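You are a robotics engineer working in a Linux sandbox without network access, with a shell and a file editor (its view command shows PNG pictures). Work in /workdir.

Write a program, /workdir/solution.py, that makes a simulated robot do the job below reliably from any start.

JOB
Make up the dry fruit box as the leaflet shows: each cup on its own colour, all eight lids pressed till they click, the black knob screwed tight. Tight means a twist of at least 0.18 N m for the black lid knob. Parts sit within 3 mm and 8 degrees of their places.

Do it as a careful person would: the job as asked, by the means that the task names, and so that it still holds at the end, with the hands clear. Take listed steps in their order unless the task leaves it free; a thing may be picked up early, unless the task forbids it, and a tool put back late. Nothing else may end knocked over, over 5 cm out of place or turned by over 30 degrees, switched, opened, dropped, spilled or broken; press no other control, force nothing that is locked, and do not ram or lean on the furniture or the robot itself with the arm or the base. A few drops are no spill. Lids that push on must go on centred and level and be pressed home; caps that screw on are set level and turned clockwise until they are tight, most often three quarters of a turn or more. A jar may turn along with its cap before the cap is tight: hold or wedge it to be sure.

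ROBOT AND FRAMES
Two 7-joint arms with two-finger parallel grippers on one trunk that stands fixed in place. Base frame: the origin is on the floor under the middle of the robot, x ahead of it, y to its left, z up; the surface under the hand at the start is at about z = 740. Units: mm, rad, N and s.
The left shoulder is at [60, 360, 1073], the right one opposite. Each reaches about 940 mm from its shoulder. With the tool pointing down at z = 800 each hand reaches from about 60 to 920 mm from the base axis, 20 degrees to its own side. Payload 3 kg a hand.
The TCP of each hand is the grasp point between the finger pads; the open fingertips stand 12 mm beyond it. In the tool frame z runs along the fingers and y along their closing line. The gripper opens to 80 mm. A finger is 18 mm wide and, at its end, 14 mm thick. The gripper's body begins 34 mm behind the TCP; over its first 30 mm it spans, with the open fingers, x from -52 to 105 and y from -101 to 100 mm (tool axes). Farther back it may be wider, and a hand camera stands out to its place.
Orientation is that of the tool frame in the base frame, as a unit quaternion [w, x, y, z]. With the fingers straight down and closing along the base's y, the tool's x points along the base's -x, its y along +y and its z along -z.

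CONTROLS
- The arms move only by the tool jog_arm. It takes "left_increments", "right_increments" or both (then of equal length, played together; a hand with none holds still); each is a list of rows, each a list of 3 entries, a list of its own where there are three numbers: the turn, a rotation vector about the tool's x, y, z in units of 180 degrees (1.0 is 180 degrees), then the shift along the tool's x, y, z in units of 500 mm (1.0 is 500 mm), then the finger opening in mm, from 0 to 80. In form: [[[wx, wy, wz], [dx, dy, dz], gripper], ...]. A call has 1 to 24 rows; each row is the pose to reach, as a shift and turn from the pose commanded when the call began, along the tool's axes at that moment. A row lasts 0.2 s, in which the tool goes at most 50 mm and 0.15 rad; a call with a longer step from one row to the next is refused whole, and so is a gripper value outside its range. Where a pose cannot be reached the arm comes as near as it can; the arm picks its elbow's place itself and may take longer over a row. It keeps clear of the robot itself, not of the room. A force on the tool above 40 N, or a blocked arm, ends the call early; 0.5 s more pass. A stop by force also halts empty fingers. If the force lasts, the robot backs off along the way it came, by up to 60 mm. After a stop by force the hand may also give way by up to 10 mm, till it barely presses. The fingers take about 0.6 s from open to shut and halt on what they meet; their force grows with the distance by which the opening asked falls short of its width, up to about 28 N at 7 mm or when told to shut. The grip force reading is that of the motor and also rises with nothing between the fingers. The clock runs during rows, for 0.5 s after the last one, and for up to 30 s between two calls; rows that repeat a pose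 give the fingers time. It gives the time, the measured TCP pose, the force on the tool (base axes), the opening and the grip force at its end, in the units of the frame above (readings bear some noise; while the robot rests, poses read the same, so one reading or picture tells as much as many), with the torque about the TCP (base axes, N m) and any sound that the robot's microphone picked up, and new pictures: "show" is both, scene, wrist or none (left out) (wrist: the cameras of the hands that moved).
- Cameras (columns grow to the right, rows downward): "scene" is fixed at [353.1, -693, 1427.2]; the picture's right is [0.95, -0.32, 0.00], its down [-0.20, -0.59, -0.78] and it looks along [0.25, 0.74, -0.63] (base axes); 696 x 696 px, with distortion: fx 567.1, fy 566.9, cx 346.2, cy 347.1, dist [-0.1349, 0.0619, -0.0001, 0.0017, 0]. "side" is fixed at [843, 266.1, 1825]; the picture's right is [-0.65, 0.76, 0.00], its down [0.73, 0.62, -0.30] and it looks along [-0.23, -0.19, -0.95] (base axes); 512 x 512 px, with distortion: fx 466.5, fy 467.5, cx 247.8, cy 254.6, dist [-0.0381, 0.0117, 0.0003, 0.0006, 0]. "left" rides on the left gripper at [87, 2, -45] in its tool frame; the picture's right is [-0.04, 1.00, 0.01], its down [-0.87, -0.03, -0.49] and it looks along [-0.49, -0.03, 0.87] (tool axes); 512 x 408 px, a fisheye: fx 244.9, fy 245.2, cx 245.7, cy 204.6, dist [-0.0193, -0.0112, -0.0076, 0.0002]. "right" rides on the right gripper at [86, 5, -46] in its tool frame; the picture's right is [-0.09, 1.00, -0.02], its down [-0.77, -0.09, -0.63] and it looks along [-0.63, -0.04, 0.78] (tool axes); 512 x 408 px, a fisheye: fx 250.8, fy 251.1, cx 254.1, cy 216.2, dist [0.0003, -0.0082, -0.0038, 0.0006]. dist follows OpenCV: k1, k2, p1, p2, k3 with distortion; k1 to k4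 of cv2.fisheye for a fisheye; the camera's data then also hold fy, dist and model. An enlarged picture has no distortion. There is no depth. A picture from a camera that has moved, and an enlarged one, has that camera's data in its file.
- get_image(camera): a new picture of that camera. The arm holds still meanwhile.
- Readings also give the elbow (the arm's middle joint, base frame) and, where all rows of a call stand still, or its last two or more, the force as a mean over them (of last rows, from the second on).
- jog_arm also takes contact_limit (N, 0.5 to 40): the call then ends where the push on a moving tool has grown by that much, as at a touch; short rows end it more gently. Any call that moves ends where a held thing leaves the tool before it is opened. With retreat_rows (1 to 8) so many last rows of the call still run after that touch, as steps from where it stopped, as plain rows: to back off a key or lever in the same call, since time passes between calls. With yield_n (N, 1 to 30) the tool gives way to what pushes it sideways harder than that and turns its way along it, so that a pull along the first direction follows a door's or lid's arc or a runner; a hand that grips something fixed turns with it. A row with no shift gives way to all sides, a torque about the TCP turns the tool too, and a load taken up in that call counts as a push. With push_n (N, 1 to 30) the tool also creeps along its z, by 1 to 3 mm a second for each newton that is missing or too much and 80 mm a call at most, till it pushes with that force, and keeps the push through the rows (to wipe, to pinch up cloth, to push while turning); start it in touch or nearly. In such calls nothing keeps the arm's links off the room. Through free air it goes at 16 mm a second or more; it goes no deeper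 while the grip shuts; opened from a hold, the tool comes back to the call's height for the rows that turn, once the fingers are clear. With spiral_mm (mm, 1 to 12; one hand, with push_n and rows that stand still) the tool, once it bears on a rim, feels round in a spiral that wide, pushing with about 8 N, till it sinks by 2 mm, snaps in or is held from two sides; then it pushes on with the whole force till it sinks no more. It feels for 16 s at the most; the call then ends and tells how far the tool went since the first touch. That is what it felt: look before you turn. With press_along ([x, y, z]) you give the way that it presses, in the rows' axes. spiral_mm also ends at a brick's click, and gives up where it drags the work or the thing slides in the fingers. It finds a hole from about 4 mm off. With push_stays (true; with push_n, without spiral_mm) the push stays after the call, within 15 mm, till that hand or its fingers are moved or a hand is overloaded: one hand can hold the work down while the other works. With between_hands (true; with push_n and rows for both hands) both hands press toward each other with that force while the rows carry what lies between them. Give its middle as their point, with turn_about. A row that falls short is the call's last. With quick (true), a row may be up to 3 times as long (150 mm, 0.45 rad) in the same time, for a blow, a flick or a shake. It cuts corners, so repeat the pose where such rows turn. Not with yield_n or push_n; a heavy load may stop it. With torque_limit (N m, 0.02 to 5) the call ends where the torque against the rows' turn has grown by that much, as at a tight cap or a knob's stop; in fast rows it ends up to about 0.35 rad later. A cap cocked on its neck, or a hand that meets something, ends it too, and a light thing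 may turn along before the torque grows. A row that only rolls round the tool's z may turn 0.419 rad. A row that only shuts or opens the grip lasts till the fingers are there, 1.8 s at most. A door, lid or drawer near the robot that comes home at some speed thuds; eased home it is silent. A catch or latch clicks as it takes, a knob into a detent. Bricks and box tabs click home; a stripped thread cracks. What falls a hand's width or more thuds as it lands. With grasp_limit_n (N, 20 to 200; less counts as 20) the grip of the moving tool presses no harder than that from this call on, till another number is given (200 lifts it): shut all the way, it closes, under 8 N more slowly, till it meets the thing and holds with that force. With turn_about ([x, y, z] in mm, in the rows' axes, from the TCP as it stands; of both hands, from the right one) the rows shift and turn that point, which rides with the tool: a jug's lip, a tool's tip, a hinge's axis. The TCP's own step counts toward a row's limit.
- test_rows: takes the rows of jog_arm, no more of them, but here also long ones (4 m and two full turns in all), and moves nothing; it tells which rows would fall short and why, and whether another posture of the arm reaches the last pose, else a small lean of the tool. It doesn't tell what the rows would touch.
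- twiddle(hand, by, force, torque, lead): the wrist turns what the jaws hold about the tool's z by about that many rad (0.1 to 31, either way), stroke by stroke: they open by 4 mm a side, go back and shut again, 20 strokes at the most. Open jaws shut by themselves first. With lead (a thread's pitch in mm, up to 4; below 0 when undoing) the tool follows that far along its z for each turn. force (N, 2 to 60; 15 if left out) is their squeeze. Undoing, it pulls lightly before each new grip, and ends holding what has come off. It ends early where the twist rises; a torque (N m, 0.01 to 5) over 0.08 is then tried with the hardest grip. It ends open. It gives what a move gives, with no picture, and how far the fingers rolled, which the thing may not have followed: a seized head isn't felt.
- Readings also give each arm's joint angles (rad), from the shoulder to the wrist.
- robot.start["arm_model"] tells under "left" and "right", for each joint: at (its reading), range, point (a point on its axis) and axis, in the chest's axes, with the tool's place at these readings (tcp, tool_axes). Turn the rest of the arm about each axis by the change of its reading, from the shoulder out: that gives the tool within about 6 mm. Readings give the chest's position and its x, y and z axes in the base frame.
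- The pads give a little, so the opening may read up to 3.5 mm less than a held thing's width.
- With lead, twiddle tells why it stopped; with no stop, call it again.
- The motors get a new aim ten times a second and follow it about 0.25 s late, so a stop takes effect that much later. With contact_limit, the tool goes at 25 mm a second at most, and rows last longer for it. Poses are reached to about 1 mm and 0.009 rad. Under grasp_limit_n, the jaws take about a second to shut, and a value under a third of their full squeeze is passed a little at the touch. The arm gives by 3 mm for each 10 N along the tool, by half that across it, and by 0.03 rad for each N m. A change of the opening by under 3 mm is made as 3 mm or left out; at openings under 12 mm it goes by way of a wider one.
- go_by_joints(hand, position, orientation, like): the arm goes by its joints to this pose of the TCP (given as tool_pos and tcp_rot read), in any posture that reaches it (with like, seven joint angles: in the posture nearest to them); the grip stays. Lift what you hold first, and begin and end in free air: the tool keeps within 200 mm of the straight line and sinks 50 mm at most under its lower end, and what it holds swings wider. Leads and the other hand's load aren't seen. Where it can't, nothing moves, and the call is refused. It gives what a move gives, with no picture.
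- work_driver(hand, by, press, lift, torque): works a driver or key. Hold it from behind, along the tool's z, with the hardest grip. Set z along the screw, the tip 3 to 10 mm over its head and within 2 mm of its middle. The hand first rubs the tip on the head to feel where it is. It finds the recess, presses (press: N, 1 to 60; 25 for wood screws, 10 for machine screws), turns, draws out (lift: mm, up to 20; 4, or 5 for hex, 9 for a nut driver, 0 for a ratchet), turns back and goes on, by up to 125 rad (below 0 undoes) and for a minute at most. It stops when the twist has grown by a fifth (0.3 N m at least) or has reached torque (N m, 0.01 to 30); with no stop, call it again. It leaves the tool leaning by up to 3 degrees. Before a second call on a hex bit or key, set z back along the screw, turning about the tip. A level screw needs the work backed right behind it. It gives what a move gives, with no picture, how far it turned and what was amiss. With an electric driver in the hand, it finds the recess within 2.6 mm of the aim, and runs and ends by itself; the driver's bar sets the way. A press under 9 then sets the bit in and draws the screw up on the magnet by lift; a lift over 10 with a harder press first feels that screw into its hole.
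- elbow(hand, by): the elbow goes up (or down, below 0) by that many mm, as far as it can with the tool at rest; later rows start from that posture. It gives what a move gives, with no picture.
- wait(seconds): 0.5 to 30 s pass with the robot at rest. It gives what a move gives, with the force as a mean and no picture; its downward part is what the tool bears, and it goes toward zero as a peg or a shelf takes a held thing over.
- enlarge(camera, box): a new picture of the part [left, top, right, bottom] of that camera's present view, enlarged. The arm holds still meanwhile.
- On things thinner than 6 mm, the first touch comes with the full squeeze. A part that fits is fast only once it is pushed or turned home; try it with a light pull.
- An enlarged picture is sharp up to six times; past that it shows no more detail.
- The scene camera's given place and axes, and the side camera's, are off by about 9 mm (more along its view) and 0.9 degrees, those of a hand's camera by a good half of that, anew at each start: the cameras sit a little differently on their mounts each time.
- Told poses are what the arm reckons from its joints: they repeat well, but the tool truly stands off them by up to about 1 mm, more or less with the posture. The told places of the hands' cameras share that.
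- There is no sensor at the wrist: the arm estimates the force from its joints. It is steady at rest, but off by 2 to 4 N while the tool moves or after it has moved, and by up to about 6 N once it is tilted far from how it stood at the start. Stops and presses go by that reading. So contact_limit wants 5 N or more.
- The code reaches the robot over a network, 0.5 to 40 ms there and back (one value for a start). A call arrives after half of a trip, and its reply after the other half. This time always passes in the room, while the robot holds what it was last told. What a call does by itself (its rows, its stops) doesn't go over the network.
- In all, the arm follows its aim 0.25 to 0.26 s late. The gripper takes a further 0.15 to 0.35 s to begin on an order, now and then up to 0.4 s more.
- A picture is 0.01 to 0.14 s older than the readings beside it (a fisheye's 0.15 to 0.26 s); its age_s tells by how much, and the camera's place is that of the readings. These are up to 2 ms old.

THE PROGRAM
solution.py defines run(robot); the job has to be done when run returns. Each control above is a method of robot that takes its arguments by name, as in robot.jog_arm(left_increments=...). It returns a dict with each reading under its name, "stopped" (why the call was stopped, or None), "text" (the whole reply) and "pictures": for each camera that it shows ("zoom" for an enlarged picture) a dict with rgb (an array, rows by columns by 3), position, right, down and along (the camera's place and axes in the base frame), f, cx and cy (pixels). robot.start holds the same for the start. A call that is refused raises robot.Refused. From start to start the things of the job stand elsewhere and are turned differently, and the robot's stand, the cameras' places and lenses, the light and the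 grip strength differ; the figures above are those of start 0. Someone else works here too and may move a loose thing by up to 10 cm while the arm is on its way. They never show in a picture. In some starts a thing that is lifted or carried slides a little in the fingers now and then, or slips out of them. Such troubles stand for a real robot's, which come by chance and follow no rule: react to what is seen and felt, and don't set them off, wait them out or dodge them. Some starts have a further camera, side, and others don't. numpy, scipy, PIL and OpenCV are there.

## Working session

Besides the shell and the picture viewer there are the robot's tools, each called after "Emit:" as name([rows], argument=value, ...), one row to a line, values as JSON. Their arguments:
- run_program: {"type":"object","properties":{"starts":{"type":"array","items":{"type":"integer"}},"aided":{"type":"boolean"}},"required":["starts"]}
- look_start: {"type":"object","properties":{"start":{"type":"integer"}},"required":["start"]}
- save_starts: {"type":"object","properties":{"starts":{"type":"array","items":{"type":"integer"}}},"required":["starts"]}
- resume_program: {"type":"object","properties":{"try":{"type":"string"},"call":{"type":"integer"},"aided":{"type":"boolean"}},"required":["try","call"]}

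Start 0 reads:
t: 0.0
left_tool_pos: [561.5, 279.7, 1001.7]
left_tcp_rot: [0.001, -0.001, 1.0, -0.001]
left_wrist_force: [0.0, 0.0, 0.0]
left_torque: [0.0, 0.0, 0.0]
left_gripper_width: 79.9
left_grip_force: 0.0
left_joint angles: [0.065, -0.033, 0.093, 2.3, 0.007, 0.873, 0.155]
left_elbow: [131.1, 348.1, 1392.0]
right_tool_pos: [664.1, -203.5, 1092.9]
right_tcp_rot: [0.0, 0.0, 1.0, 0.0]
right_wrist_force: [0.0, 0.0, 0.0]
right_torque: [0.0, 0.0, 0.0]
right_gripper_width: 79.9
right_grip_force: 0.0
right_joint angles: [0.182, 0.218, 0.08, 1.728, -0.019, 1.196, 0.267]
right_elbow: [205.1, -327.0, 1364.1]
chest position: [-0.1, 0.1, 1073.1]
chest axes: [[1.0, -0.0004, 0.0], [0.0004, 1.0, 0.0], [0.0, 0.0, 1.0]]
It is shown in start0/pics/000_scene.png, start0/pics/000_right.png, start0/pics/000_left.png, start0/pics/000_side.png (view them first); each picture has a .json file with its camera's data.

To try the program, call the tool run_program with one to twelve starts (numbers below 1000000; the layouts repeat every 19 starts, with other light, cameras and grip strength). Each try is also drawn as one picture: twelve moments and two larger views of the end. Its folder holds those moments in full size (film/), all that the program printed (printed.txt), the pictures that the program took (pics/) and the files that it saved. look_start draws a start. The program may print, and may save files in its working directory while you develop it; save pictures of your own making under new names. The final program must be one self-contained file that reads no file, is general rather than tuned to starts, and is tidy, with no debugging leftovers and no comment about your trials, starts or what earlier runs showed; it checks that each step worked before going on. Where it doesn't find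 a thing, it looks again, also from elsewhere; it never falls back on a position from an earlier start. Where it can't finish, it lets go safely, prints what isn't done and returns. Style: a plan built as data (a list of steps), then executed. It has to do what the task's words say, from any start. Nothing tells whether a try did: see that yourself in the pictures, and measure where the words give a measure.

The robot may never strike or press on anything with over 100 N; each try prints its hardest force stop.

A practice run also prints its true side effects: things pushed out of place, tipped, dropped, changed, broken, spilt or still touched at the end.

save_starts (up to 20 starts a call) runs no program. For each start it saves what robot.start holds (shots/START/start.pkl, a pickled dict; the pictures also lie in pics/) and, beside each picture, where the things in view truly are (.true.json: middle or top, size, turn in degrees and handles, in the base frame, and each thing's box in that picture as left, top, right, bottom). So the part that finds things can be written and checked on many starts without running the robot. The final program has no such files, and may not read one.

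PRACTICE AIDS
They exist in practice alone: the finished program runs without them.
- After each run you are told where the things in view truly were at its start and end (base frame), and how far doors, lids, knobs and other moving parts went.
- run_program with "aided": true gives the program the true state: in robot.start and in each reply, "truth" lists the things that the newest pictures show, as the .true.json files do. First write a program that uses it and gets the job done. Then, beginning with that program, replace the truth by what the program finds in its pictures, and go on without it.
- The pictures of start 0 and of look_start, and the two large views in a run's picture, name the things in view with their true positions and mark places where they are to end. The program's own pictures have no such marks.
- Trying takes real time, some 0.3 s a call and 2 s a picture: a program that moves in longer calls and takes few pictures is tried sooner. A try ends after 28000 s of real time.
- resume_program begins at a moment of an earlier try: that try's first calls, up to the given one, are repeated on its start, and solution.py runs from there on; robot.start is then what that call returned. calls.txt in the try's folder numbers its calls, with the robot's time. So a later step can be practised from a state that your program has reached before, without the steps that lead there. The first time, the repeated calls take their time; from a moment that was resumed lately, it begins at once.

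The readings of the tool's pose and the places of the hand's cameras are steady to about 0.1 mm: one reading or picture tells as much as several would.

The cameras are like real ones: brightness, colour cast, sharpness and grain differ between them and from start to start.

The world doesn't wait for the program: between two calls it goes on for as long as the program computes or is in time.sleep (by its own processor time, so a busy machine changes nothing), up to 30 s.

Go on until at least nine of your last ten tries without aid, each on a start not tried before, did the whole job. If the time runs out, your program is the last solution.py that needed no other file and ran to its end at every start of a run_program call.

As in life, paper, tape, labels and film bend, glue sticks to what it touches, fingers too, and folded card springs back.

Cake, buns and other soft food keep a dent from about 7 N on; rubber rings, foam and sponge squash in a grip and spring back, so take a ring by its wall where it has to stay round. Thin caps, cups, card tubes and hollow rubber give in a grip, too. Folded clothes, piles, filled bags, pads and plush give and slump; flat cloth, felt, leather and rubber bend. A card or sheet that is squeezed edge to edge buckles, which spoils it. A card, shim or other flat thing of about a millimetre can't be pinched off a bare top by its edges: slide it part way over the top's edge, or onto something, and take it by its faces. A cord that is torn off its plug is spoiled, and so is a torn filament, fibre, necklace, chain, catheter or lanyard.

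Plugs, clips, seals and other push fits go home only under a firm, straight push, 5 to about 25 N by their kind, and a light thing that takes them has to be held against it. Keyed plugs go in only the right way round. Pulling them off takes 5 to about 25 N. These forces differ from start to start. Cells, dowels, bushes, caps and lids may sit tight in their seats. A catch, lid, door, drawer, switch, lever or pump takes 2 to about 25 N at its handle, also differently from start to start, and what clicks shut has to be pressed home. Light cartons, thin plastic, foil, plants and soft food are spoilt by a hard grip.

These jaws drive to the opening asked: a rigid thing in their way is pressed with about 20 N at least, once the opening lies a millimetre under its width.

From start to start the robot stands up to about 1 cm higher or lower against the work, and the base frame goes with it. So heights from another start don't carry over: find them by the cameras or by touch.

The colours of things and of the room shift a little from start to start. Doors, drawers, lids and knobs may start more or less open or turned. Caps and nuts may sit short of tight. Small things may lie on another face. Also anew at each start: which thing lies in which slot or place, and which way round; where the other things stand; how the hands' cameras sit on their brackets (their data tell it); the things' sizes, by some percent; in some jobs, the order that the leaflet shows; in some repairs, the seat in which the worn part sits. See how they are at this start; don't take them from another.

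```bash
cd /workdir && ls -laR . | head -60 && cat start0/pics/*.json && nproc && free -g && python -c "import cv2, numpy, scipy; print(cv2.__version__, numpy.__version__, scipy.__version__)"
```

```text
.:
total 16
drwxr-xr-x  4 agent agent 4096 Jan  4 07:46 .
drwxr-xr-x 22 root  root  4096 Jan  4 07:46 ..
drwxr-xr-x  2 agent agent 4096 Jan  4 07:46 pics
drwxr-xr-x  3 agent agent 4096 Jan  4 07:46 start0

./pics:
total 8
drwxr-xr-x 2 agent agent 4096 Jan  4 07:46 .
drwxr-xr-x 4 agent agent 4096 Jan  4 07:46 ..

./start0:
total 12
drwxr-xr-x 3 agent agent 4096 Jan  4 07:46 .
drwxr-xr-x 4 agent agent 4096 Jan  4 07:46 ..
drwxr-xr-x 2 agent agent 4096 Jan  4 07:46 pics

./start0/pics:
total 1624
drwxr-xr-x 2 agent agent   4096 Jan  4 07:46 .
drwxr-xr-x 3 agent agent   4096 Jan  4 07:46 ..
-rw-r--r-- 1 agent agent    274 Jan  1  1970 000_left.json
-rw-r--r-- 1 agent agent 302454 Jan  1  1970 000_left.png
-rw-r--r-- 1 agent agent    275 Jan  1  1970 000_right.json
-rw-r--r-- 1 agent agent 342541 Jan  1  1970 000_right.png
-rw-r--r-- 1 agent agent    273 Jan  1  1970 000_scene.json
-rw-r--r-- 1 agent agent 593833 Jan  1  1970 000_scene.png
-rw-r--r-- 1 agent agent    273 Jan  1  1970 000_side.json
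-rw-r--r-- 1 agent agent 395704 Jan  1  1970 000_side.png
{"position": [473.9, 281.1, 1045.9], "right": [0.041, 0.9992, -0.0098], "down": [0.8669, -0.0307, 0.4975], "along": [0.4967, -0.0288, -0.8674], "f": 244.9, "cx": 245.7, "cy": 204.6, "fy": 245.2, "dist": [-0.0193, -0.0112, -0.0076, 0.0002], "model": "fisheye", "age_s": 0.22}{"position": [579.2, -197.6, 1138.6], "right": [0.0953, 0.9953, 0.0195], "down": [0.7728, -0.0864, 0.6287], "along": [0.6275, -0.0449, -0.7773], "f": 250.8, "cx": 254.1, "cy": 216.2, "fy": 251.1, "dist": [0.0003, -0.0082, -0.0038, 0.0006], "model": "fisheye", "age_s": 0.209}{"position": [353.1, -693.0, 1427.2], "right": [0.9471, -0.3209, 0.0], "down": [-0.2013, -0.594, -0.7789], "along": [0.25, 0.7377, -0.6272], "f": 567.1, "cx": 346.2, "cy": 347.1, "fy": 566.9, "dist": [-0.1349, 0.0619, -0.0001, 0.0017, 0], "model": "radial", "age_s": 0.083}{"position": [843.0, 266.1, 1825.0], "right": [-0.6481, 0.7615, 0.0], "down": [0.7265, 0.6183, -0.2999], "along": [-0.2284, -0.1944, -0.954], "f": 466.5, "cx": 247.8, "cy": 254.6, "fy": 467.5, "dist": [-0.0381, 0.0117, 0.0003, 0.0006, 0], "model": "radial", "age_s": 0.086}2
               total        used        free      shared  buff/cache   available
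Mem:               3           0           3           0           0           3
Swap:              0           0           0
4.12.0 2.3.5 1.16.1
```

View /workdir/start0/pics/000_scene.png

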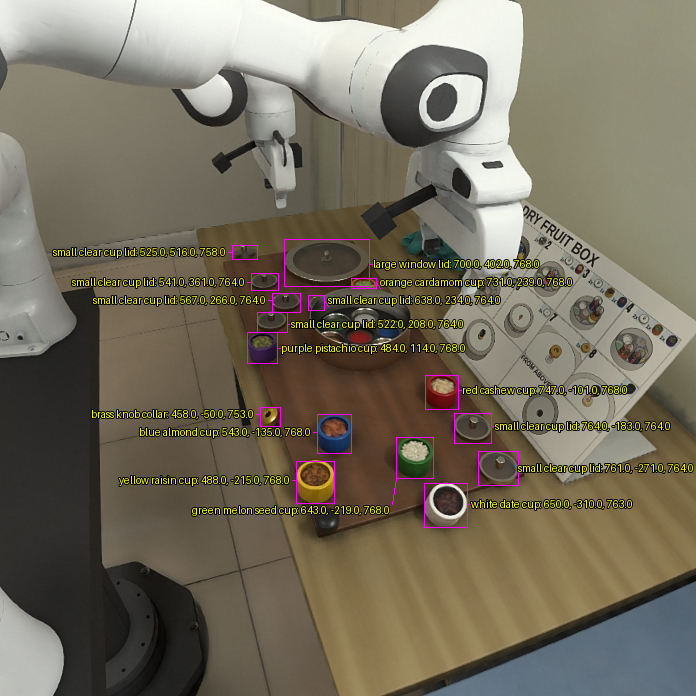

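View /workdir/start0/pics/000_right.png

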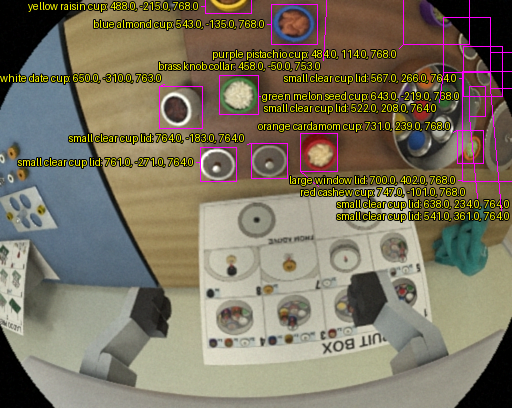

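View /workdir/start0/pics/000_left.png

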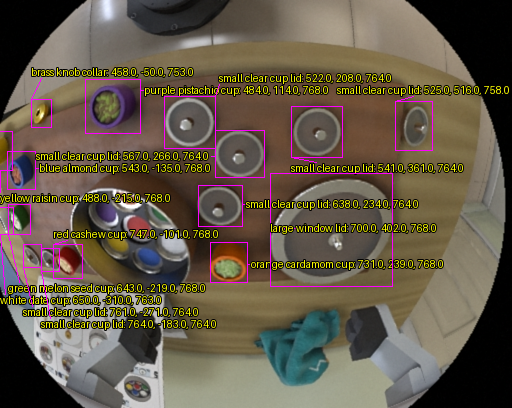

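View /workdir/start0/pics/000_side.png

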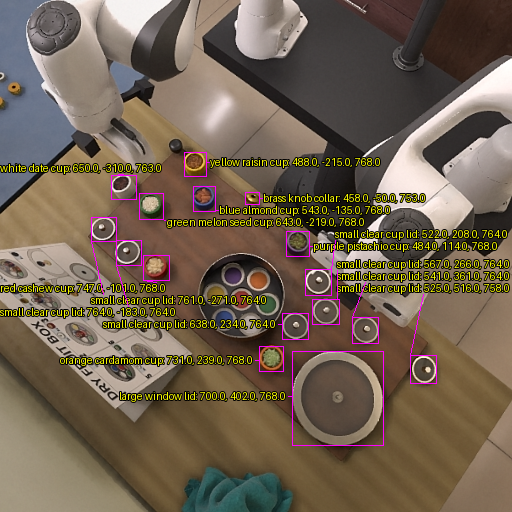

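Emit:
save_starts(starts=[0,1,2,3,4,5,6,7,8,9,10,11,12,13,14,15,16,17,18])

```text
shots/0: start.pkl, pics/000_scene.true.json, pics/000_right.true.json, pics/000_left.true.json, pics/000_side.true.json
shots/1: start.pkl, pics/000_scene.true.json, pics/000_right.true.json, pics/000_left.true.json, pics/000_side.true.json
shots/2: start.pkl, pics/000_scene.true.json, pics/000_right.true.json, pics/000_left.true.json, pics/000_side.true.json
shots/3: start.pkl, pics/000_scene.true.json, pics/000_right.true.json, pics/000_left.true.json, pics/000_side.true.json
shots/4: start.pkl, pics/000_scene.true.json, pics/000_right.true.json, pics/000_left.true.json, pics/000_side.true.json
shots/5: start.pkl, pics/000_scene.true.json, pics/000_right.true.json, pics/000_left.true.json, pics/000_side.true.json
shots/6: start.pkl, pics/000_scene.true.json, pics/000_right.true.json, pics/000_left.true.json, pics/000_side.true.json
shots/7: start.pkl, pics/000_scene.true.json, pics/000_right.true.json, pics/000_left.true.json, pics/000_side.true.json
shots/8: start.pkl, pics/000_scene.true.json, pics/000_right.true.json, pics/000_left.true.json, pics/000_side.true.json
shots/9: start.pkl, pics/000_scene.true.json, pics/000_right.true.json, pics/000_left.true.json, pics/000_side.true.json
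shots/10: start.pkl, pics/000_scene.true.json, pics/000_right.true.json, pics/000_left.true.json, pics/000_side.true.json
shots/11: start.pkl, pics/000_scene.true.json, pics/000_right.true.json, pics/000_left.true.json, pics/000_side.true.json
shots/12: start.pkl, pics/000_scene.true.json, pics/000_right.true.json, pics/000_left.true.json, pics/000_side.true.json
shots/13: start.pkl, pics/000_scene.true.json, pics/000_right.true.json, pics/000_left.true.json, pics/000_side.true.json
shots/14: start.pkl, pics/000_scene.true.json, pics/000_right.true.json, pics/000_left.true.json, pics/000_side.true.json
shots/15: start.pkl, pics/000_scene.true.json, pics/000_right.true.json, pics/000_left.true.json, pics/000_side.true.json
shots/16: start.pkl, pics/000_scene.true.json, pics/000_right.true.json, pics/000_left.true.json, pics/000_side.true.json
shots/17: start.pkl, pics/000_scene.true.json, pics/000_right.true.json, pics/000_left.true.json, pics/000_side.true.json
shots/18: start.pkl, pics/000_scene.true.json, pics/000_right.true.json, pics/000_left.true.json, pics/000_side.true.json
```

```bash
cd /workdir && ls shots/0 shots/0/pics && cat shots/0/pics/000_side.true.json && python -c "
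import pickle
s=pickle.load(open('shots/0/start.pkl','rb'))
for k,v in s.items():
    if k=='pictures':
        for c,p in v.items(): print(c,{a:(b if a!='rgb' else b.shape) for a,b in p.items()})
    else: print(k,repr(v))
"
```

```text
shots/0:
pics
start.pkl

shots/0/pics:
000_left.json
000_left.png
000_left.true.json
000_right.json
000_right.png
000_right.true.json
000_scene.json
000_scene.png
000_scene.true.json
000_side.json
000_side.png
000_side.true.json
{"time_s": 0.0, "things": [{"name": "red cashew cup", "centre": [747.0, -101.0, 768.0], "size": [53.0, 53.0, 34.0], "yaw": -142.0, "tilt": 0, "foot_top_z": [752.0, 785.0], "box": [143, 255, 169, 280]}, {"name": "blue almond cup", "centre": [543.0, -135.0, 768.0], "size": [53.0, 53.0, 34.0], "yaw": 18.0, "tilt": 0, "foot_top_z": [752.0, 785.0], "box": [193, 186, 215, 211]}, {"name": "yellow raisin cup", "centre": [488.0, -215.0, 768.0], "size": [53.0, 53.0, 34.0], "yaw": -65.0, "tilt": 0, "foot_top_z": [752.0, 785.0], "box": [184, 152, 206, 176]}, {"name": "purple pistachio cup", "centre": [484.0, 114.0, 768.0], "size": [53.0, 53.0, 34.0], "yaw": -119.0, "tilt": 0, "foot_top_z": [752.0, 785.0], "box": [286, 231, 309, 256]}, {"name": "orange cardamom cup", "centre": [731.0, 239.0, 768.0], "size": [53.0, 53.0, 34.0], "yaw": 94.0, "tilt": 0, "foot_top_z": [752.0, 785.0], "box": [259, 346, 283, 371]}, {"name": "green melon seed cup", "centre": [643.0, -219.0, 768.0], "size": [53.0, 53.0, 34.0], "yaw": -127.0, "tilt": 0, "foot_top_z": [752.0, 785.0], "box": [139, 193, 163, 219]}, {"name": "white date cup", "centre": [650.0, -310.0, 763.0], "size": [53.0, 53.0, 34.0], "yaw": 177.0, "tilt": 16, "foot_top_z": [740.0, 787.0], "box": [111, 175, 136, 199]}, {"name": "brass knob collar", "centre": [458.0, -50.0, 753.0], "size":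 [34.0, 34.0, 12.0], "yaw": -69.0, "tilt": 27, "foot_top_z": [738.0, 769.0], "box": [245, 192, 259, 204]}, {"name": "small clear cup lid", "centre": [761.0, -271.0, 764.0], "size": [59.0, 59.0, 24.0], "yaw": 148.0, "tilt": 0, "foot_top_z": [752.0, 776.0], "box": [91, 217, 116, 241]}, {"name": "small clear cup lid", "centre": [638.0, 234.0, 764.0], "size": [59.0, 59.0, 24.0], "yaw": -95.0, "tilt": 0, "foot_top_z": [752.0, 776.0], "box": [282, 313, 308, 339]}, {"name": "small clear cup lid", "centre": [525.0, 516.0, 758.0], "size": [59.0, 59.0, 24.0], "yaw": 6.0, "tilt": 12, "foot_top_z": [740.0, 777.0], "box": [410, 355, 436, 383]}, {"name": "small clear cup lid", "centre": [541.0, 361.0, 764.0], "size": [59.0, 59.0, 24.0], "yaw": -114.0, "tilt": 0, "foot_top_z": [752.0, 776.0], "box": [352, 317, 378, 343]}, {"name": "small clear cup lid", "centre": [567.0, 266.0, 764.0], "size": [59.0, 59.0, 24.0], "yaw": -35.0, "tilt": 0, "foot_top_z": [752.0, 776.0], "box": [312, 299, 339, 324]}, {"name": "small clear cup lid", "centre": [522.0, 208.0, 764.0], "size": [59.0, 59.0, 24.0], "yaw": 176.0, "tilt": 0, "foot_top_z": [752.0, 776.0], "box": [305, 269, 331, 295]}, {"name": "small clear cup lid", "centre": [764.0, -183.0, 764.0], "size": [59.0, 59.0, 24.0], "yaw": 38.0, "tilt": 0, "foot_top_z": [752.0, 776.0], "box": [116, 240, 141, 265]}, {"name": "large window lid", "centre": [700.0, 402.0, 768.0], "size": [200.0, 200.0, 33.0], "yaw": -73.0, "tilt": 0, "foot_top_z": [752.0, 785.0], "box": [292, 351, 383, 445]}]}stopped None
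text 't: 0.0\nleft_tool_pos: [561.5, 279.7, 1001.7]\nleft_tcp_rot: [0.001, -0.001, 1.0, -0.001]\nleft_wrist_force: [0.0, 0.0, 0.0]\nleft_torque: [0.0, 0.0, 0.0]\nleft_gripper_width: 79.9\nleft_grip_force: 0.0\nleft_joint angles: [0.065, -0.033, 0.093, 2.3, 0.007, 0.873, 0.155]\nleft_elbow: [131.1, 348.1, 1392.0]\nright_tool_pos: [664.1, -203.5, 1092.9]\nright_tcp_rot: [0.0, 0.0, 1.0, 0.0]\nright_wrist_force: [0.0, 0.0, 0.0]\nright_torque: [0.0, 0.0, 0.0]\nright_gripper_width: 79.9\nright_grip_force: 0.0\nright_joint angles: [0.182, 0.218, 0.08, 1.728, -0.019, 1.196, 0.267]\nright_elbow: [205.1, -327.0, 1364.1]\nchest position: [-0.1, 0.1, 1073.1]\nchest axes: [[1.0, -0.0004, 0.0], [0.0004, 1.0, 0.0], [0.0, 0.0, 1.0]]'
t 0.0
left_tool_pos [561.5, 279.7, 1001.7]
left_tcp_rot [0.001, -0.001, 1.0, -0.001]
left_wrist_force [0.0, 0.0, 0.0]
left_torque [0.0, 0.0, 0.0]
left_gripper_width 79.9
left_grip_force 0.0
left_joint angles [0.065, -0.033, 0.093, 2.3, 0.007, 0.873, 0.155]
left_elbow [131.1, 348.1, 1392.0]
right_tool_pos [664.1, -203.5, 1092.9]
right_tcp_rot [0.0, 0.0, 1.0, 0.0]
right_wrist_force [0.0, 0.0, 0.0]
right_torque [0.0, 0.0, 0.0]
right_gripper_width 79.9
right_grip_force 0.0
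right_joint angles [0.182, 0.218, 0.08, 1.728, -0.019, 1.196, 0.267]
right_elbow [205.1, -327.0, 1364.1]
chest position [-0.1, 0.1, 1073.1]
chest axes [[1.0, -0.0004, 0.0], [0.0004, 1.0, 0.0], [0.0, 0.0, 1.0]]
scene {'position': array([ 353.1, -693. , 1427.2]), 'right': array([ 0.9471, -0.3209,  0.    ]), 'down': array([-0.2013, -0.594 , -0.7789]), 'along': array([ 0.25  ,  0.7377, -0.6272]), 'f': 567.1, 'cx': 346.2, 'cy': 347.1, 'fy': 566.9, 'dist': array([-1.349e-01,  6.190e-02, -1.000e-04,  1.700e-03,  0.000e+00]), 'model': 'radial', 'age_s': 0.083, 'rgb': (696, 696, 3)}
right {'position': array([ 579.2, -197.6, 1138.6]), 'right': array([0.0953, 0.9953, 0.0195]), 'down': array([ 0.7728, -0.0864,  0.6287]), 'along': array([ 0.6275, -0.0449, -0.7773]), 'f': 250.8, 'cx': 254.1, 'cy': 216.2, 'fy': 251.1, 'dist': array([ 0.0003, -0.0082, -0.0038,  0.0006]), 'model': 'fisheye', 'age_s': 0.209, 'rgb': (408, 512, 3)}
left {'position': array([ 473.9,  281.1, 1045.9]), 'right': array([ 0.041 ,  0.9992, -0.0098]), 'down': array([ 0.8669, -0.0307,  0.4975]), 'along': array([ 0.4967, -0.0288, -0.8674]), 'f': 244.9, 'cx': 245.7, 'cy': 204.6, 'fy': 245.2, 'dist': array([-0.0193, -0.0112, -0.0076,  0.0002]), 'model': 'fisheye', 'age_s': 0.22, 'rgb': (408, 512, 3)}
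side {'position': array([ 843. ,  266.1, 1825. ]), 'right': array([-0.6481,  0.7615,  0.    ]), 'down': array([ 0.7265,  0.6183, -0.2999]), 'along': array([-0.2284, -0.1944, -0.954 ]), 'f': 466.5, 'cx': 247.8, 'cy': 254.6, 'fy': 467.5, 'dist': array([-0.0381,  0.0117,  0.0003,  0.0006,  0.    ]), 'model': 'radial', 'age_s': 0.086, 'rgb': (512, 512, 3)}
arm_model {'left': {'at': [0.06528, -0.03386, 0.09233, 2.30087, 0.00611, 0.87319, 0.15586], 'range': [[-2.86234, 2.86234], [-1.72788, 1.72788], [-2.86234, 2.86234], [0.10472, 3.03687], [-2.86234, 2.86234], [-0.57596, 3.12414], [-3.64774, 2.07694]], 'point': [[60.0, 360.0, 0.0], [60.0, 360.0, 0.0], [49.3, 360.7, 315.8], [130.8, 347.8, 318.6], [474.1, 293.8, 135.6], [474.1, 293.8, 135.6], [561.1, 280.2, 28.7]], 'axis': [[0.0, 0.0, -1.0], [0.0652, 0.9979, 0.0], [0.0338, -0.0022, -0.9994], [0.1568, 0.9876, 0.0031], [-0.758, 0.1183, 0.6414], [0.1529, 0.9882, -0.0016], [-0.001, 0.0018, 1.0]], 'slides': [False, False, False, False, False, False, False], 'tcp': [561.3, 280.0, -71.3], 'tool_axes': [[-1.0, -0.0023, -0.001], [-0.0023, 1.0, -0.0018], [0.001, -0.0018, -1.0]]}, 'right': {'at': [0.18186, 0.21817, 0.07941, 1.72805, -0.01868, 1.19625, 0.26669], 'range': [[-2.86234, 2.86234], [-1.72788, 1.72788], [-2.86234, 2.86234], [0.10472, 3.03687], [-2.86234, 2.86234], [-0.57596, 3.12414], [-3.64774, 2.07694]], 'point': [[60.0, -360.0, 0.0], [60.0, -360.0, 0.0], [127.2, -347.6, 308.5], [205.0, -326.7, 290.7], [579.3, -226.2, 227.0], [579.3, -226.2, 227.0], [664.2, -203.1, 120.0]], 'axis': [[0.0, 0.0, 1.0], [-0.1808, 0.9835, 0.0], [0.2128, 0.0391, 0.9763], [-0.2565, 0.9664, 0.0172], [0.8979, 0.2448, -0.3659], [-0.2631, 0.9648, -0.0002], [0.0, -0.0002, -1.0]], 'slides': [False, False, False, False, False, False, False], 'tcp': [664.2, -203.1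, 20.0], 'tool_axes': [[-1.0, 0.0004, 0.0], [0.0004, 1.0, -0.0002], [0.0, -0.0002, -1.0]]}}
```

View /workdir/shots/0/pics/000_scene.png

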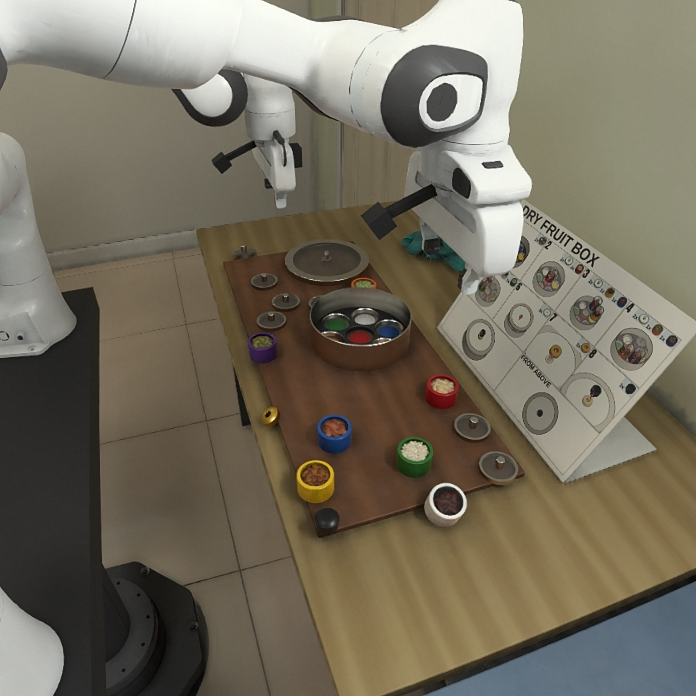

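```bash
cd /workdir && mkdir -p dev && cat > dev/survey.py <<'E'
import json,glob,pickle,cv2,numpy as np
for s in range(19):
    T={}
    for f in glob.glob(f'shots/{s}/pics/*.true.json'):
        for t in json.load(open(f))['things']:
            T[(t['name'],tuple(t.get('centre',t.get('top',[0]))))]=t
    st=pickle.load(open(f'shots/{s}/start.pkl','rb'))
    print('==',s,list(st['pictures']),st['left_tool_pos'],st['right_tool_pos'],st['pictures']['scene']['position'], st['chest position'])
    if s<3:
      for k,t in sorted(T.items()):
        print('  ',{a:b for a,b in t.items() if a!='box'})
    else:
      print('   n',len(T), [(t['name'],t['centre'],t['tilt']) for k,t in sorted(T.items()) if t['tilt']>0])
E
python dev/survey.py | cut -c1-420
python - <<'E'
import cv2,numpy as np
for j,rng in enumerate([range(0,6),range(6,12),range(12,18)]):
    ims=[cv2.imread(f'/workdir/shots/{s}/pics/000_side.png') for s in rng]
    ims=[cv2.resize(i,(512,512)) for i in ims]
    cv2.imwrite(f'/workdir/dev/side{j}.png',np.vstack([np.hstack(ims[:3]),np.hstack(ims[3:])]))
E
```

```text
== 0 ['scene', 'right', 'left', 'side'] [561.5, 279.7, 1001.7] [664.1, -203.5, 1092.9] [ 353.1 -693.  1427.2] [-0.1, 0.1, 1073.1]
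   {'name': 'blue almond cup', 'centre': [543.0, -135.0, 768.0], 'size': [53.0, 53.0, 34.0], 'yaw': 18.0, 'tilt': 0, 'foot_top_z': [752.0, 785.0]}
   {'name': 'brass knob collar', 'centre': [458.0, -50.0, 753.0], 'size': [34.0, 34.0, 12.0], 'yaw': -69.0, 'tilt': 27, 'foot_top_z': [738.0, 769.0]}
   {'name': 'green melon seed cup', 'centre': [643.0, -219.0, 768.0], 'size': [53.0, 53.0, 34.0], 'yaw': -127.0, 'tilt': 0, 'foot_top_z': [752.0, 785.0]}
   {'name': 'large window lid', 'centre': [700.0, 402.0, 768.0], 'size': [200.0, 200.0, 33.0], 'yaw': -73.0, 'tilt': 0, 'foot_top_z': [752.0, 785.0]}
   {'name': 'orange cardamom cup', 'centre': [731.0, 239.0, 768.0], 'size': [53.0, 53.0, 34.0], 'yaw': 94.0, 'tilt': 0, 'foot_top_z': [752.0, 785.0]}
   {'name': 'purple pistachio cup', 'centre': [484.0, 114.0, 768.0], 'size': [53.0, 53.0, 34.0], 'yaw': -119.0, 'tilt': 0, 'foot_top_z': [752.0, 785.0]}
   {'name': 'red cashew cup', 'centre': [747.0, -101.0, 768.0], 'size': [53.0, 53.0, 34.0], 'yaw': -142.0, 'tilt': 0, 'foot_top_z': [752.0, 785.0]}
   {'name': 'small clear cup lid', 'centre': [522.0, 208.0, 764.0], 'size': [59.0, 59.0, 24.0], 'yaw': 176.0, 'tilt': 0, 'foot_top_z': [752.0, 776.0]}
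   {'name': 'small clear cup lid', 'centre': [525.0, 516.0, 758.0], 'size': [59.0, 59.0, 24.0], 'yaw': 6.0, 'tilt': 12, 'foot_top_z': [740.0, 777.0]}
   {'name': 'small clear cup lid', 'centre': [541.0, 361.0, 764.0], 'size': [59.0, 59.0, 24.0], 'yaw': -114.0, 'tilt': 0, 'foot_top_z': [752.0, 776.0]}
   {'name': 'small clear cup lid', 'centre': [567.0, 266.0, 764.0], 'size': [59.0, 59.0, 24.0], 'yaw': -35.0, 'tilt': 0, 'foot_top_z': [752.0, 776.0]}
   {'name': 'small clear cup lid', 'centre': [638.0, 234.0, 764.0], 'size': [59.0, 59.0, 24.0], 'yaw': -95.0, 'tilt': 0, 'foot_top_z': [752.0, 776.0]}
   {'name': 'small clear cup lid', 'centre': [761.0, -271.0, 764.0], 'size': [59.0, 59.0, 24.0], 'yaw': 148.0, 'tilt': 0, 'foot_top_z': [752.0, 776.0]}
   {'name': 'small clear cup lid', 'centre': [764.0, -183.0, 764.0], 'size': [59.0, 59.0, 24.0], 'yaw': 38.0, 'tilt': 0, 'foot_top_z': [752.0, 776.0]}
   {'name': 'white date cup', 'centre': [650.0, -310.0, 763.0], 'size': [53.0, 53.0, 34.0], 'yaw': 177.0, 'tilt': 16, 'foot_top_z': [740.0, 787.0]}
   {'name': 'yellow raisin cup', 'centre': [488.0, -215.0, 768.0], 'size': [53.0, 53.0, 34.0], 'yaw': -65.0, 'tilt': 0, 'foot_top_z': [752.0, 785.0]}
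== 1 ['scene', 'right', 'left', 'side'] [441.7, 345.0, 1079.7] [565.9, -141.9, 1044.5] [ 343.9 -651.7 1427.3] [-0.1, 0.0, 1072.9]
   {'name': 'blue almond cup', 'centre': [691.0, -151.0, 759.0], 'size': [50.0, 50.0, 32.0], 'yaw': -157.0, 'tilt': 0, 'foot_top_z': [743.0, 775.0]}
   {'name': 'brass knob collar', 'centre': [481.0, -30.0, 748.0], 'size': [32.0, 32.0, 11.0], 'yaw': 97.0, 'tilt': 0, 'foot_top_z': [743.0, 754.0]}
   {'name': 'green melon seed cup', 'centre': [643.0, -29.0, 759.0], 'size': [50.0, 50.0, 32.0], 'yaw': 103.0, 'tilt': 0, 'foot_top_z': [743.0, 775.0]}
   {'name': 'large window lid', 'centre': [667.0, 440.0, 758.0], 'size': [189.0, 189.0, 31.0], 'yaw': -17.0, 'tilt': 0, 'foot_top_z': [743.0, 774.0]}
   {'name': 'orange cardamom cup', 'centre': [475.0, -258.0, 759.0], 'size': [50.0, 50.0, 32.0], 'yaw': 103.0, 'tilt': 0, 'foot_top_z': [743.0, 775.0]}
   {'name': 'purple pistachio cup', 'centre': [549.0, -11.0, 759.0], 'size': [50.0, 50.0, 32.0], 'yaw': 139.0, 'tilt': 0, 'foot_top_z': [743.0, 775.0]}
   {'name': 'red cashew cup', 'centre': [469.0, 113.0, 759.0], 'size': [50.0, 50.0, 32.0], 'yaw': -170.0, 'tilt': 0, 'foot_top_z': [743.0, 775.0]}
   {'name': 'small clear cup lid', 'centre': [505.0, 368.0, 754.0], 'size': [56.0, 56.0, 23.0], 'yaw': 167.0, 'tilt': 0, 'foot_top_z': [743.0, 766.0]}
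   {'name': 'small clear cup lid', 'centre': [515.0, 202.0, 754.0], 'size': [56.0, 56.0, 23.0], 'yaw': -5.0, 'tilt': 0, 'foot_top_z': [743.0, 766.0]}
   {'name': 'small clear cup lid', 'centre': [518.0, 463.0, 754.0], 'size': [56.0, 56.0, 23.0], 'yaw': 27.0, 'tilt': 0, 'foot_top_z': [743.0, 766.0]}
   {'name': 'small clear cup lid', 'centre': [544.0, 281.0, 754.0], 'size': [56.0, 56.0, 23.0], 'yaw': -8.0, 'tilt': 0, 'foot_top_z': [743.0, 766.0]}
   {'name': 'small clear cup lid', 'centre': [624.0, -131.0, 754.0], 'size': [56.0, 56.0, 23.0], 'yaw': 19.0, 'tilt': 0, 'foot_top_z': [743.0, 766.0]}
   {'name': 'small clear cup lid', 'centre': [650.0, 275.0, 754.0], 'size': [56.0, 56.0, 23.0], 'yaw': -78.0, 'tilt': 0, 'foot_top_z': [743.0, 766.0]}
   {'name': 'small clear cup lid', 'centre': [735.0, 282.0, 754.0], 'size': [56.0, 56.0, 23.0], 'yaw': 131.0, 'tilt': 0, 'foot_top_z': [743.0, 766.0]}
   {'name': 'white date cup', 'centre': [641.0, -228.0, 759.0], 'size': [50.0, 50.0, 32.0], 'yaw': 167.0, 'tilt': 0, 'foot_top_z': [743.0, 775.0]}
   {'name': 'yellow raisin cup', 'centre': [481.0, -170.0, 759.0], 'size': [50.0, 50.0, 32.0], 'yaw': 166.0, 'tilt': 0, 'foot_top_z': [743.0, 775.0]}
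== 2 ['scene', 'right', 'left', 'side'] [534.5, 144.1, 1077.8] [527.0, -212.8, 1019.9] [ 260.2  680.8 1430. ] [0.0, 0.0, 1073.2]
   {'name': 'blue almond cup', 'centre': [787.0, -306.0, 775.0], 'size': [57.0, 57.0, 36.0], 'yaw': -138.0, 'tilt': 0, 'foot_top_z': [757.0, 793.0]}
   {'name': 'brass knob collar', 'centre': [534.0, 121.0, 764.0], 'size': [36.0, 36.0, 13.0], 'yaw': -159.0, 'tilt': 0, 'foot_top_z': [757.0, 770.0]}
   {'name': 'green melon seed cup', 'centre': [775.0, -187.0, 775.0], 'size': [57.0, 57.0, 36.0], 'yaw': 51.0, 'tilt': 0, 'foot_top_z': [757.0, 793.0]}
   {'name': 'large window lid', 'centre': [757.0, 274.0, 775.0], 'size': [215.0, 215.0, 36.0], 'yaw': -65.0, 'tilt': 0, 'foot_top_z': [757.0, 793.0]}
   {'name': 'orange cardamom cup', 'centre': [702.0, -186.0, 775.0], 'size': [57.0, 57.0, 36.0], 'yaw': -126.0, 'tilt': 0, 'foot_top_z': [757.0, 793.0]}
   {'name': 'purple pistachio cup', 'centre': [668.0, -401.0, 775.0], 'size': [57.0, 57.0, 36.0], 'yaw': -55.0, 'tilt': 0, 'foot_top_z': [757.0, 793.0]}
   {'name': 'red cashew cup', 'centre': [584.0, -177.0, 775.0], 'size': [57.0, 57.0, 36.0], 'yaw': 95.0, 'tilt': 0, 'foot_top_z': [757.0, 793.0]}
   {'name': 'small clear cup lid', 'centre': [526.0, -40.0, 769.0], 'size': [63.0, 63.0, 26.0], 'yaw': -67.0, 'tilt': 20, 'foot_top_z': [742.0, 796.0]}
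   {'name': 'small clear cup lid', 'centre': [570.0, 394.0, 766.0], 'size': [63.0, 63.0, 26.0], 'yaw': -47.0, 'tilt': 14, 'foot_top_z': [743.0, 789.0]}
   {'name': 'small clear cup lid', 'centre': [586.0, 41.0, 770.0], 'size': [63.0, 63.0, 26.0], 'yaw': -26.0, 'tilt': 0, 'foot_top_z': [757.0, 783.0]}
   {'name': 'small clear cup lid', 'centre': [588.0, 145.0, 770.0], 'size': [63.0, 63.0, 26.0], 'yaw': 8.0, 'tilt': 0, 'foot_top_z': [757.0, 783.0]}
   {'name': 'small clear cup lid', 'centre': [590.0, 233.0, 770.0], 'size': [63.0, 63.0, 26.0], 'yaw': 9.0, 'tilt': 0, 'foot_top_z': [757.0, 783.0]}
   {'name': 'small clear cup lid', 'centre': [711.0, 124.0, 770.0], 'size': [63.0, 63.0, 26.0], 'yaw': -20.0, 'tilt': 0, 'foot_top_z': [757.0, 783.0]}
   {'name': 'small clear cup lid', 'centre': [807.0, 130.0, 770.0], 'size': [63.0, 63.0, 26.0], 'yaw': -157.0, 'tilt': 0, 'foot_top_z': [757.0, 783.0]}
   {'name': 'white date cup', 'centre': [696.0, -256.0, 775.0], 'size': [57.0, 57.0, 36.0], 'yaw': 66.0, 'tilt': 0, 'foot_top_z': [757.0, 793.0]}
   {'name': 'yellow raisin cup', 'centre': [578.0, -248.0, 775.0], 'size': [57.0, 57.0, 36.0], 'yaw': -93.0, 'tilt': 0, 'foot_top_z': [757.0, 793.0]}
== 3 ['scene', 'right', 'left', 'side'] [482.5, 254.3, 1044.8] [406.3, -58.9, 1079.1] [ 886.5 -472.1 1684.8] [-0.2, -0.2, 1073.2]
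   n 16 [('brass knob collar', [434.0, -314.0, 746.0], 28)]
== 4 ['scene', 'right', 'left', 'side'] [547.7, 267.4, 1080.5] [597.1, -214.9, 1008.4] [  60.6  679.5 1391.5] [-0.0, 0.1, 1073.1]
   n 16 []
== 5 ['scene', 'right', 'left', 'side'] [554.5, 413.8, 1076.4] [406.0, -56.9, 1099.9] [ 597.5 -609.3 1489.5] [0.1, -0.1, 1073.0]
   n 16 []
== 6 ['scene', 'right', 'left', 'side'] [579.1, 151.5, 1067.8] [482.5, -306.8, 1009.9] [ 911.4  471.5 1512.7] [0.0, -0.1, 1072.9]
   n 16 []
== 7 ['scene', 'right', 'left', 'side'] [546.8, 333.8, 994.7] [663.0, -222.4, 991.0] [1053.2  748.8 1374.9] [-0.1, -0.0, 1073.0]
   n 16 []
== 8 ['scene', 'right', 'left', 'side'] [592.6, 177.3, 1051.4] [625.1, -298.8, 1029.1] [ 990.5  395.3 1617.9] [-0.1, 0.0, 1072.9]
   n 16 [('brass knob collar', [423.0, -131.0, 749.0], 25)]
== 9 ['scene', 'right', 'left', 'side'] [529.7, 265.8, 1019.9] [536.6, -184.7, 1012.1] [ 930.5 -498.4 1707.9] [0.0, 0.0, 1073.1]
   n 16 [('small clear cup lid', [612.0, 454.0, 767.0], 13)]
== 10 ['scene', 'right', 'left', 'side'] [390.9, 412.8, 1021.1] [683.3, -17.1, 1027.5] [ 417.4 -860.7 1557.5] [-0.1, 0.0, 1073.1]
   n 16 []
== 11 ['scene', 'right', 'left', 'side'] [565.7, 269.8, 1038.8] [541.0, -256.3, 1048.7] [ 173.6 -602.5 1542.9] [0.1, -0.0, 1072.9]
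   n 16 []
== 12 ['scene', 'right', 'left', 'side'] [503.1, 137.3, 1021.6] [516.7, -241.9, 1009.0] [ 574.7  548.4 1717.8] [0.0, -0.1, 1073.1]
   n 16 []
== 13 ['scene', 'right', 'left', 'side'] [543.7, 300.3, 1046.0] [567.9, -126.3, 1104.2] [ 216.7 -862.  1728.3] [0.2, -0.1, 1072.9]
   n 16 [('small clear cup lid', [345.0, 514.0, 758.0], 12)]
== 14 ['scene', 'right', 'left', 'side'] [374.9, 407.3, 1017.0] [484.1, 13.8, 1075.8] [ 638.9 -507.6 1419.8] [0.0, -0.0, 1073.0]
   n 16 []
== 15 ['scene', 'right', 'left', 'side'] [605.8, 324.8, 1089.3] [538.5, -133.7, 1052.3] [ 180.9 -644.2 1422.4] [-0.1, 0.0, 1072.9]
   n 16 [('orange cardamom cup', [604.0, -354.0, 752.0], 14), ('small clear cup lid', [461.0, 488.0, 749.0], 15)]
== 16 ['scene', 'right', 'left', 'side'] [609.4, 283.5, 993.6] [586.4, -183.8, 1034.2] [ 877.6 -675.5 1611.5] [-0.0, 0.0, 1073.0]
   n 16 [('small clear cup lid', [601.0, 356.0, 749.0], 12)]
== 17 ['scene', 'right', 'left', 'side'] [409.0, 32.8, 1054.1] [430.9, -318.7, 1030.3] [ 511.4  450.9 1692.9] [0.1, -0.0, 1073.1]
   n 16 [('orange cardamom cup', [805.0, -439.0, 765.0], 19), ('small clear cup lid', [536.0, -97.0, 761.0], 17), ('small clear cup lid', [617.0, 256.0, 762.0], 19)]
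== 18 ['scene', 'right', 'left', 'side'] [501.1, 392.0, 1045.3] [607.1, -207.2, 1022.2] [ -57.1  709.1 1434.6] [-0.0, -0.0, 1073.0]
   n 16 [('orange cardamom cup', [805.0, -236.0, 759.0], 18), ('small clear cup lid', [284.0, 465.0, 754.0], 13)]
```

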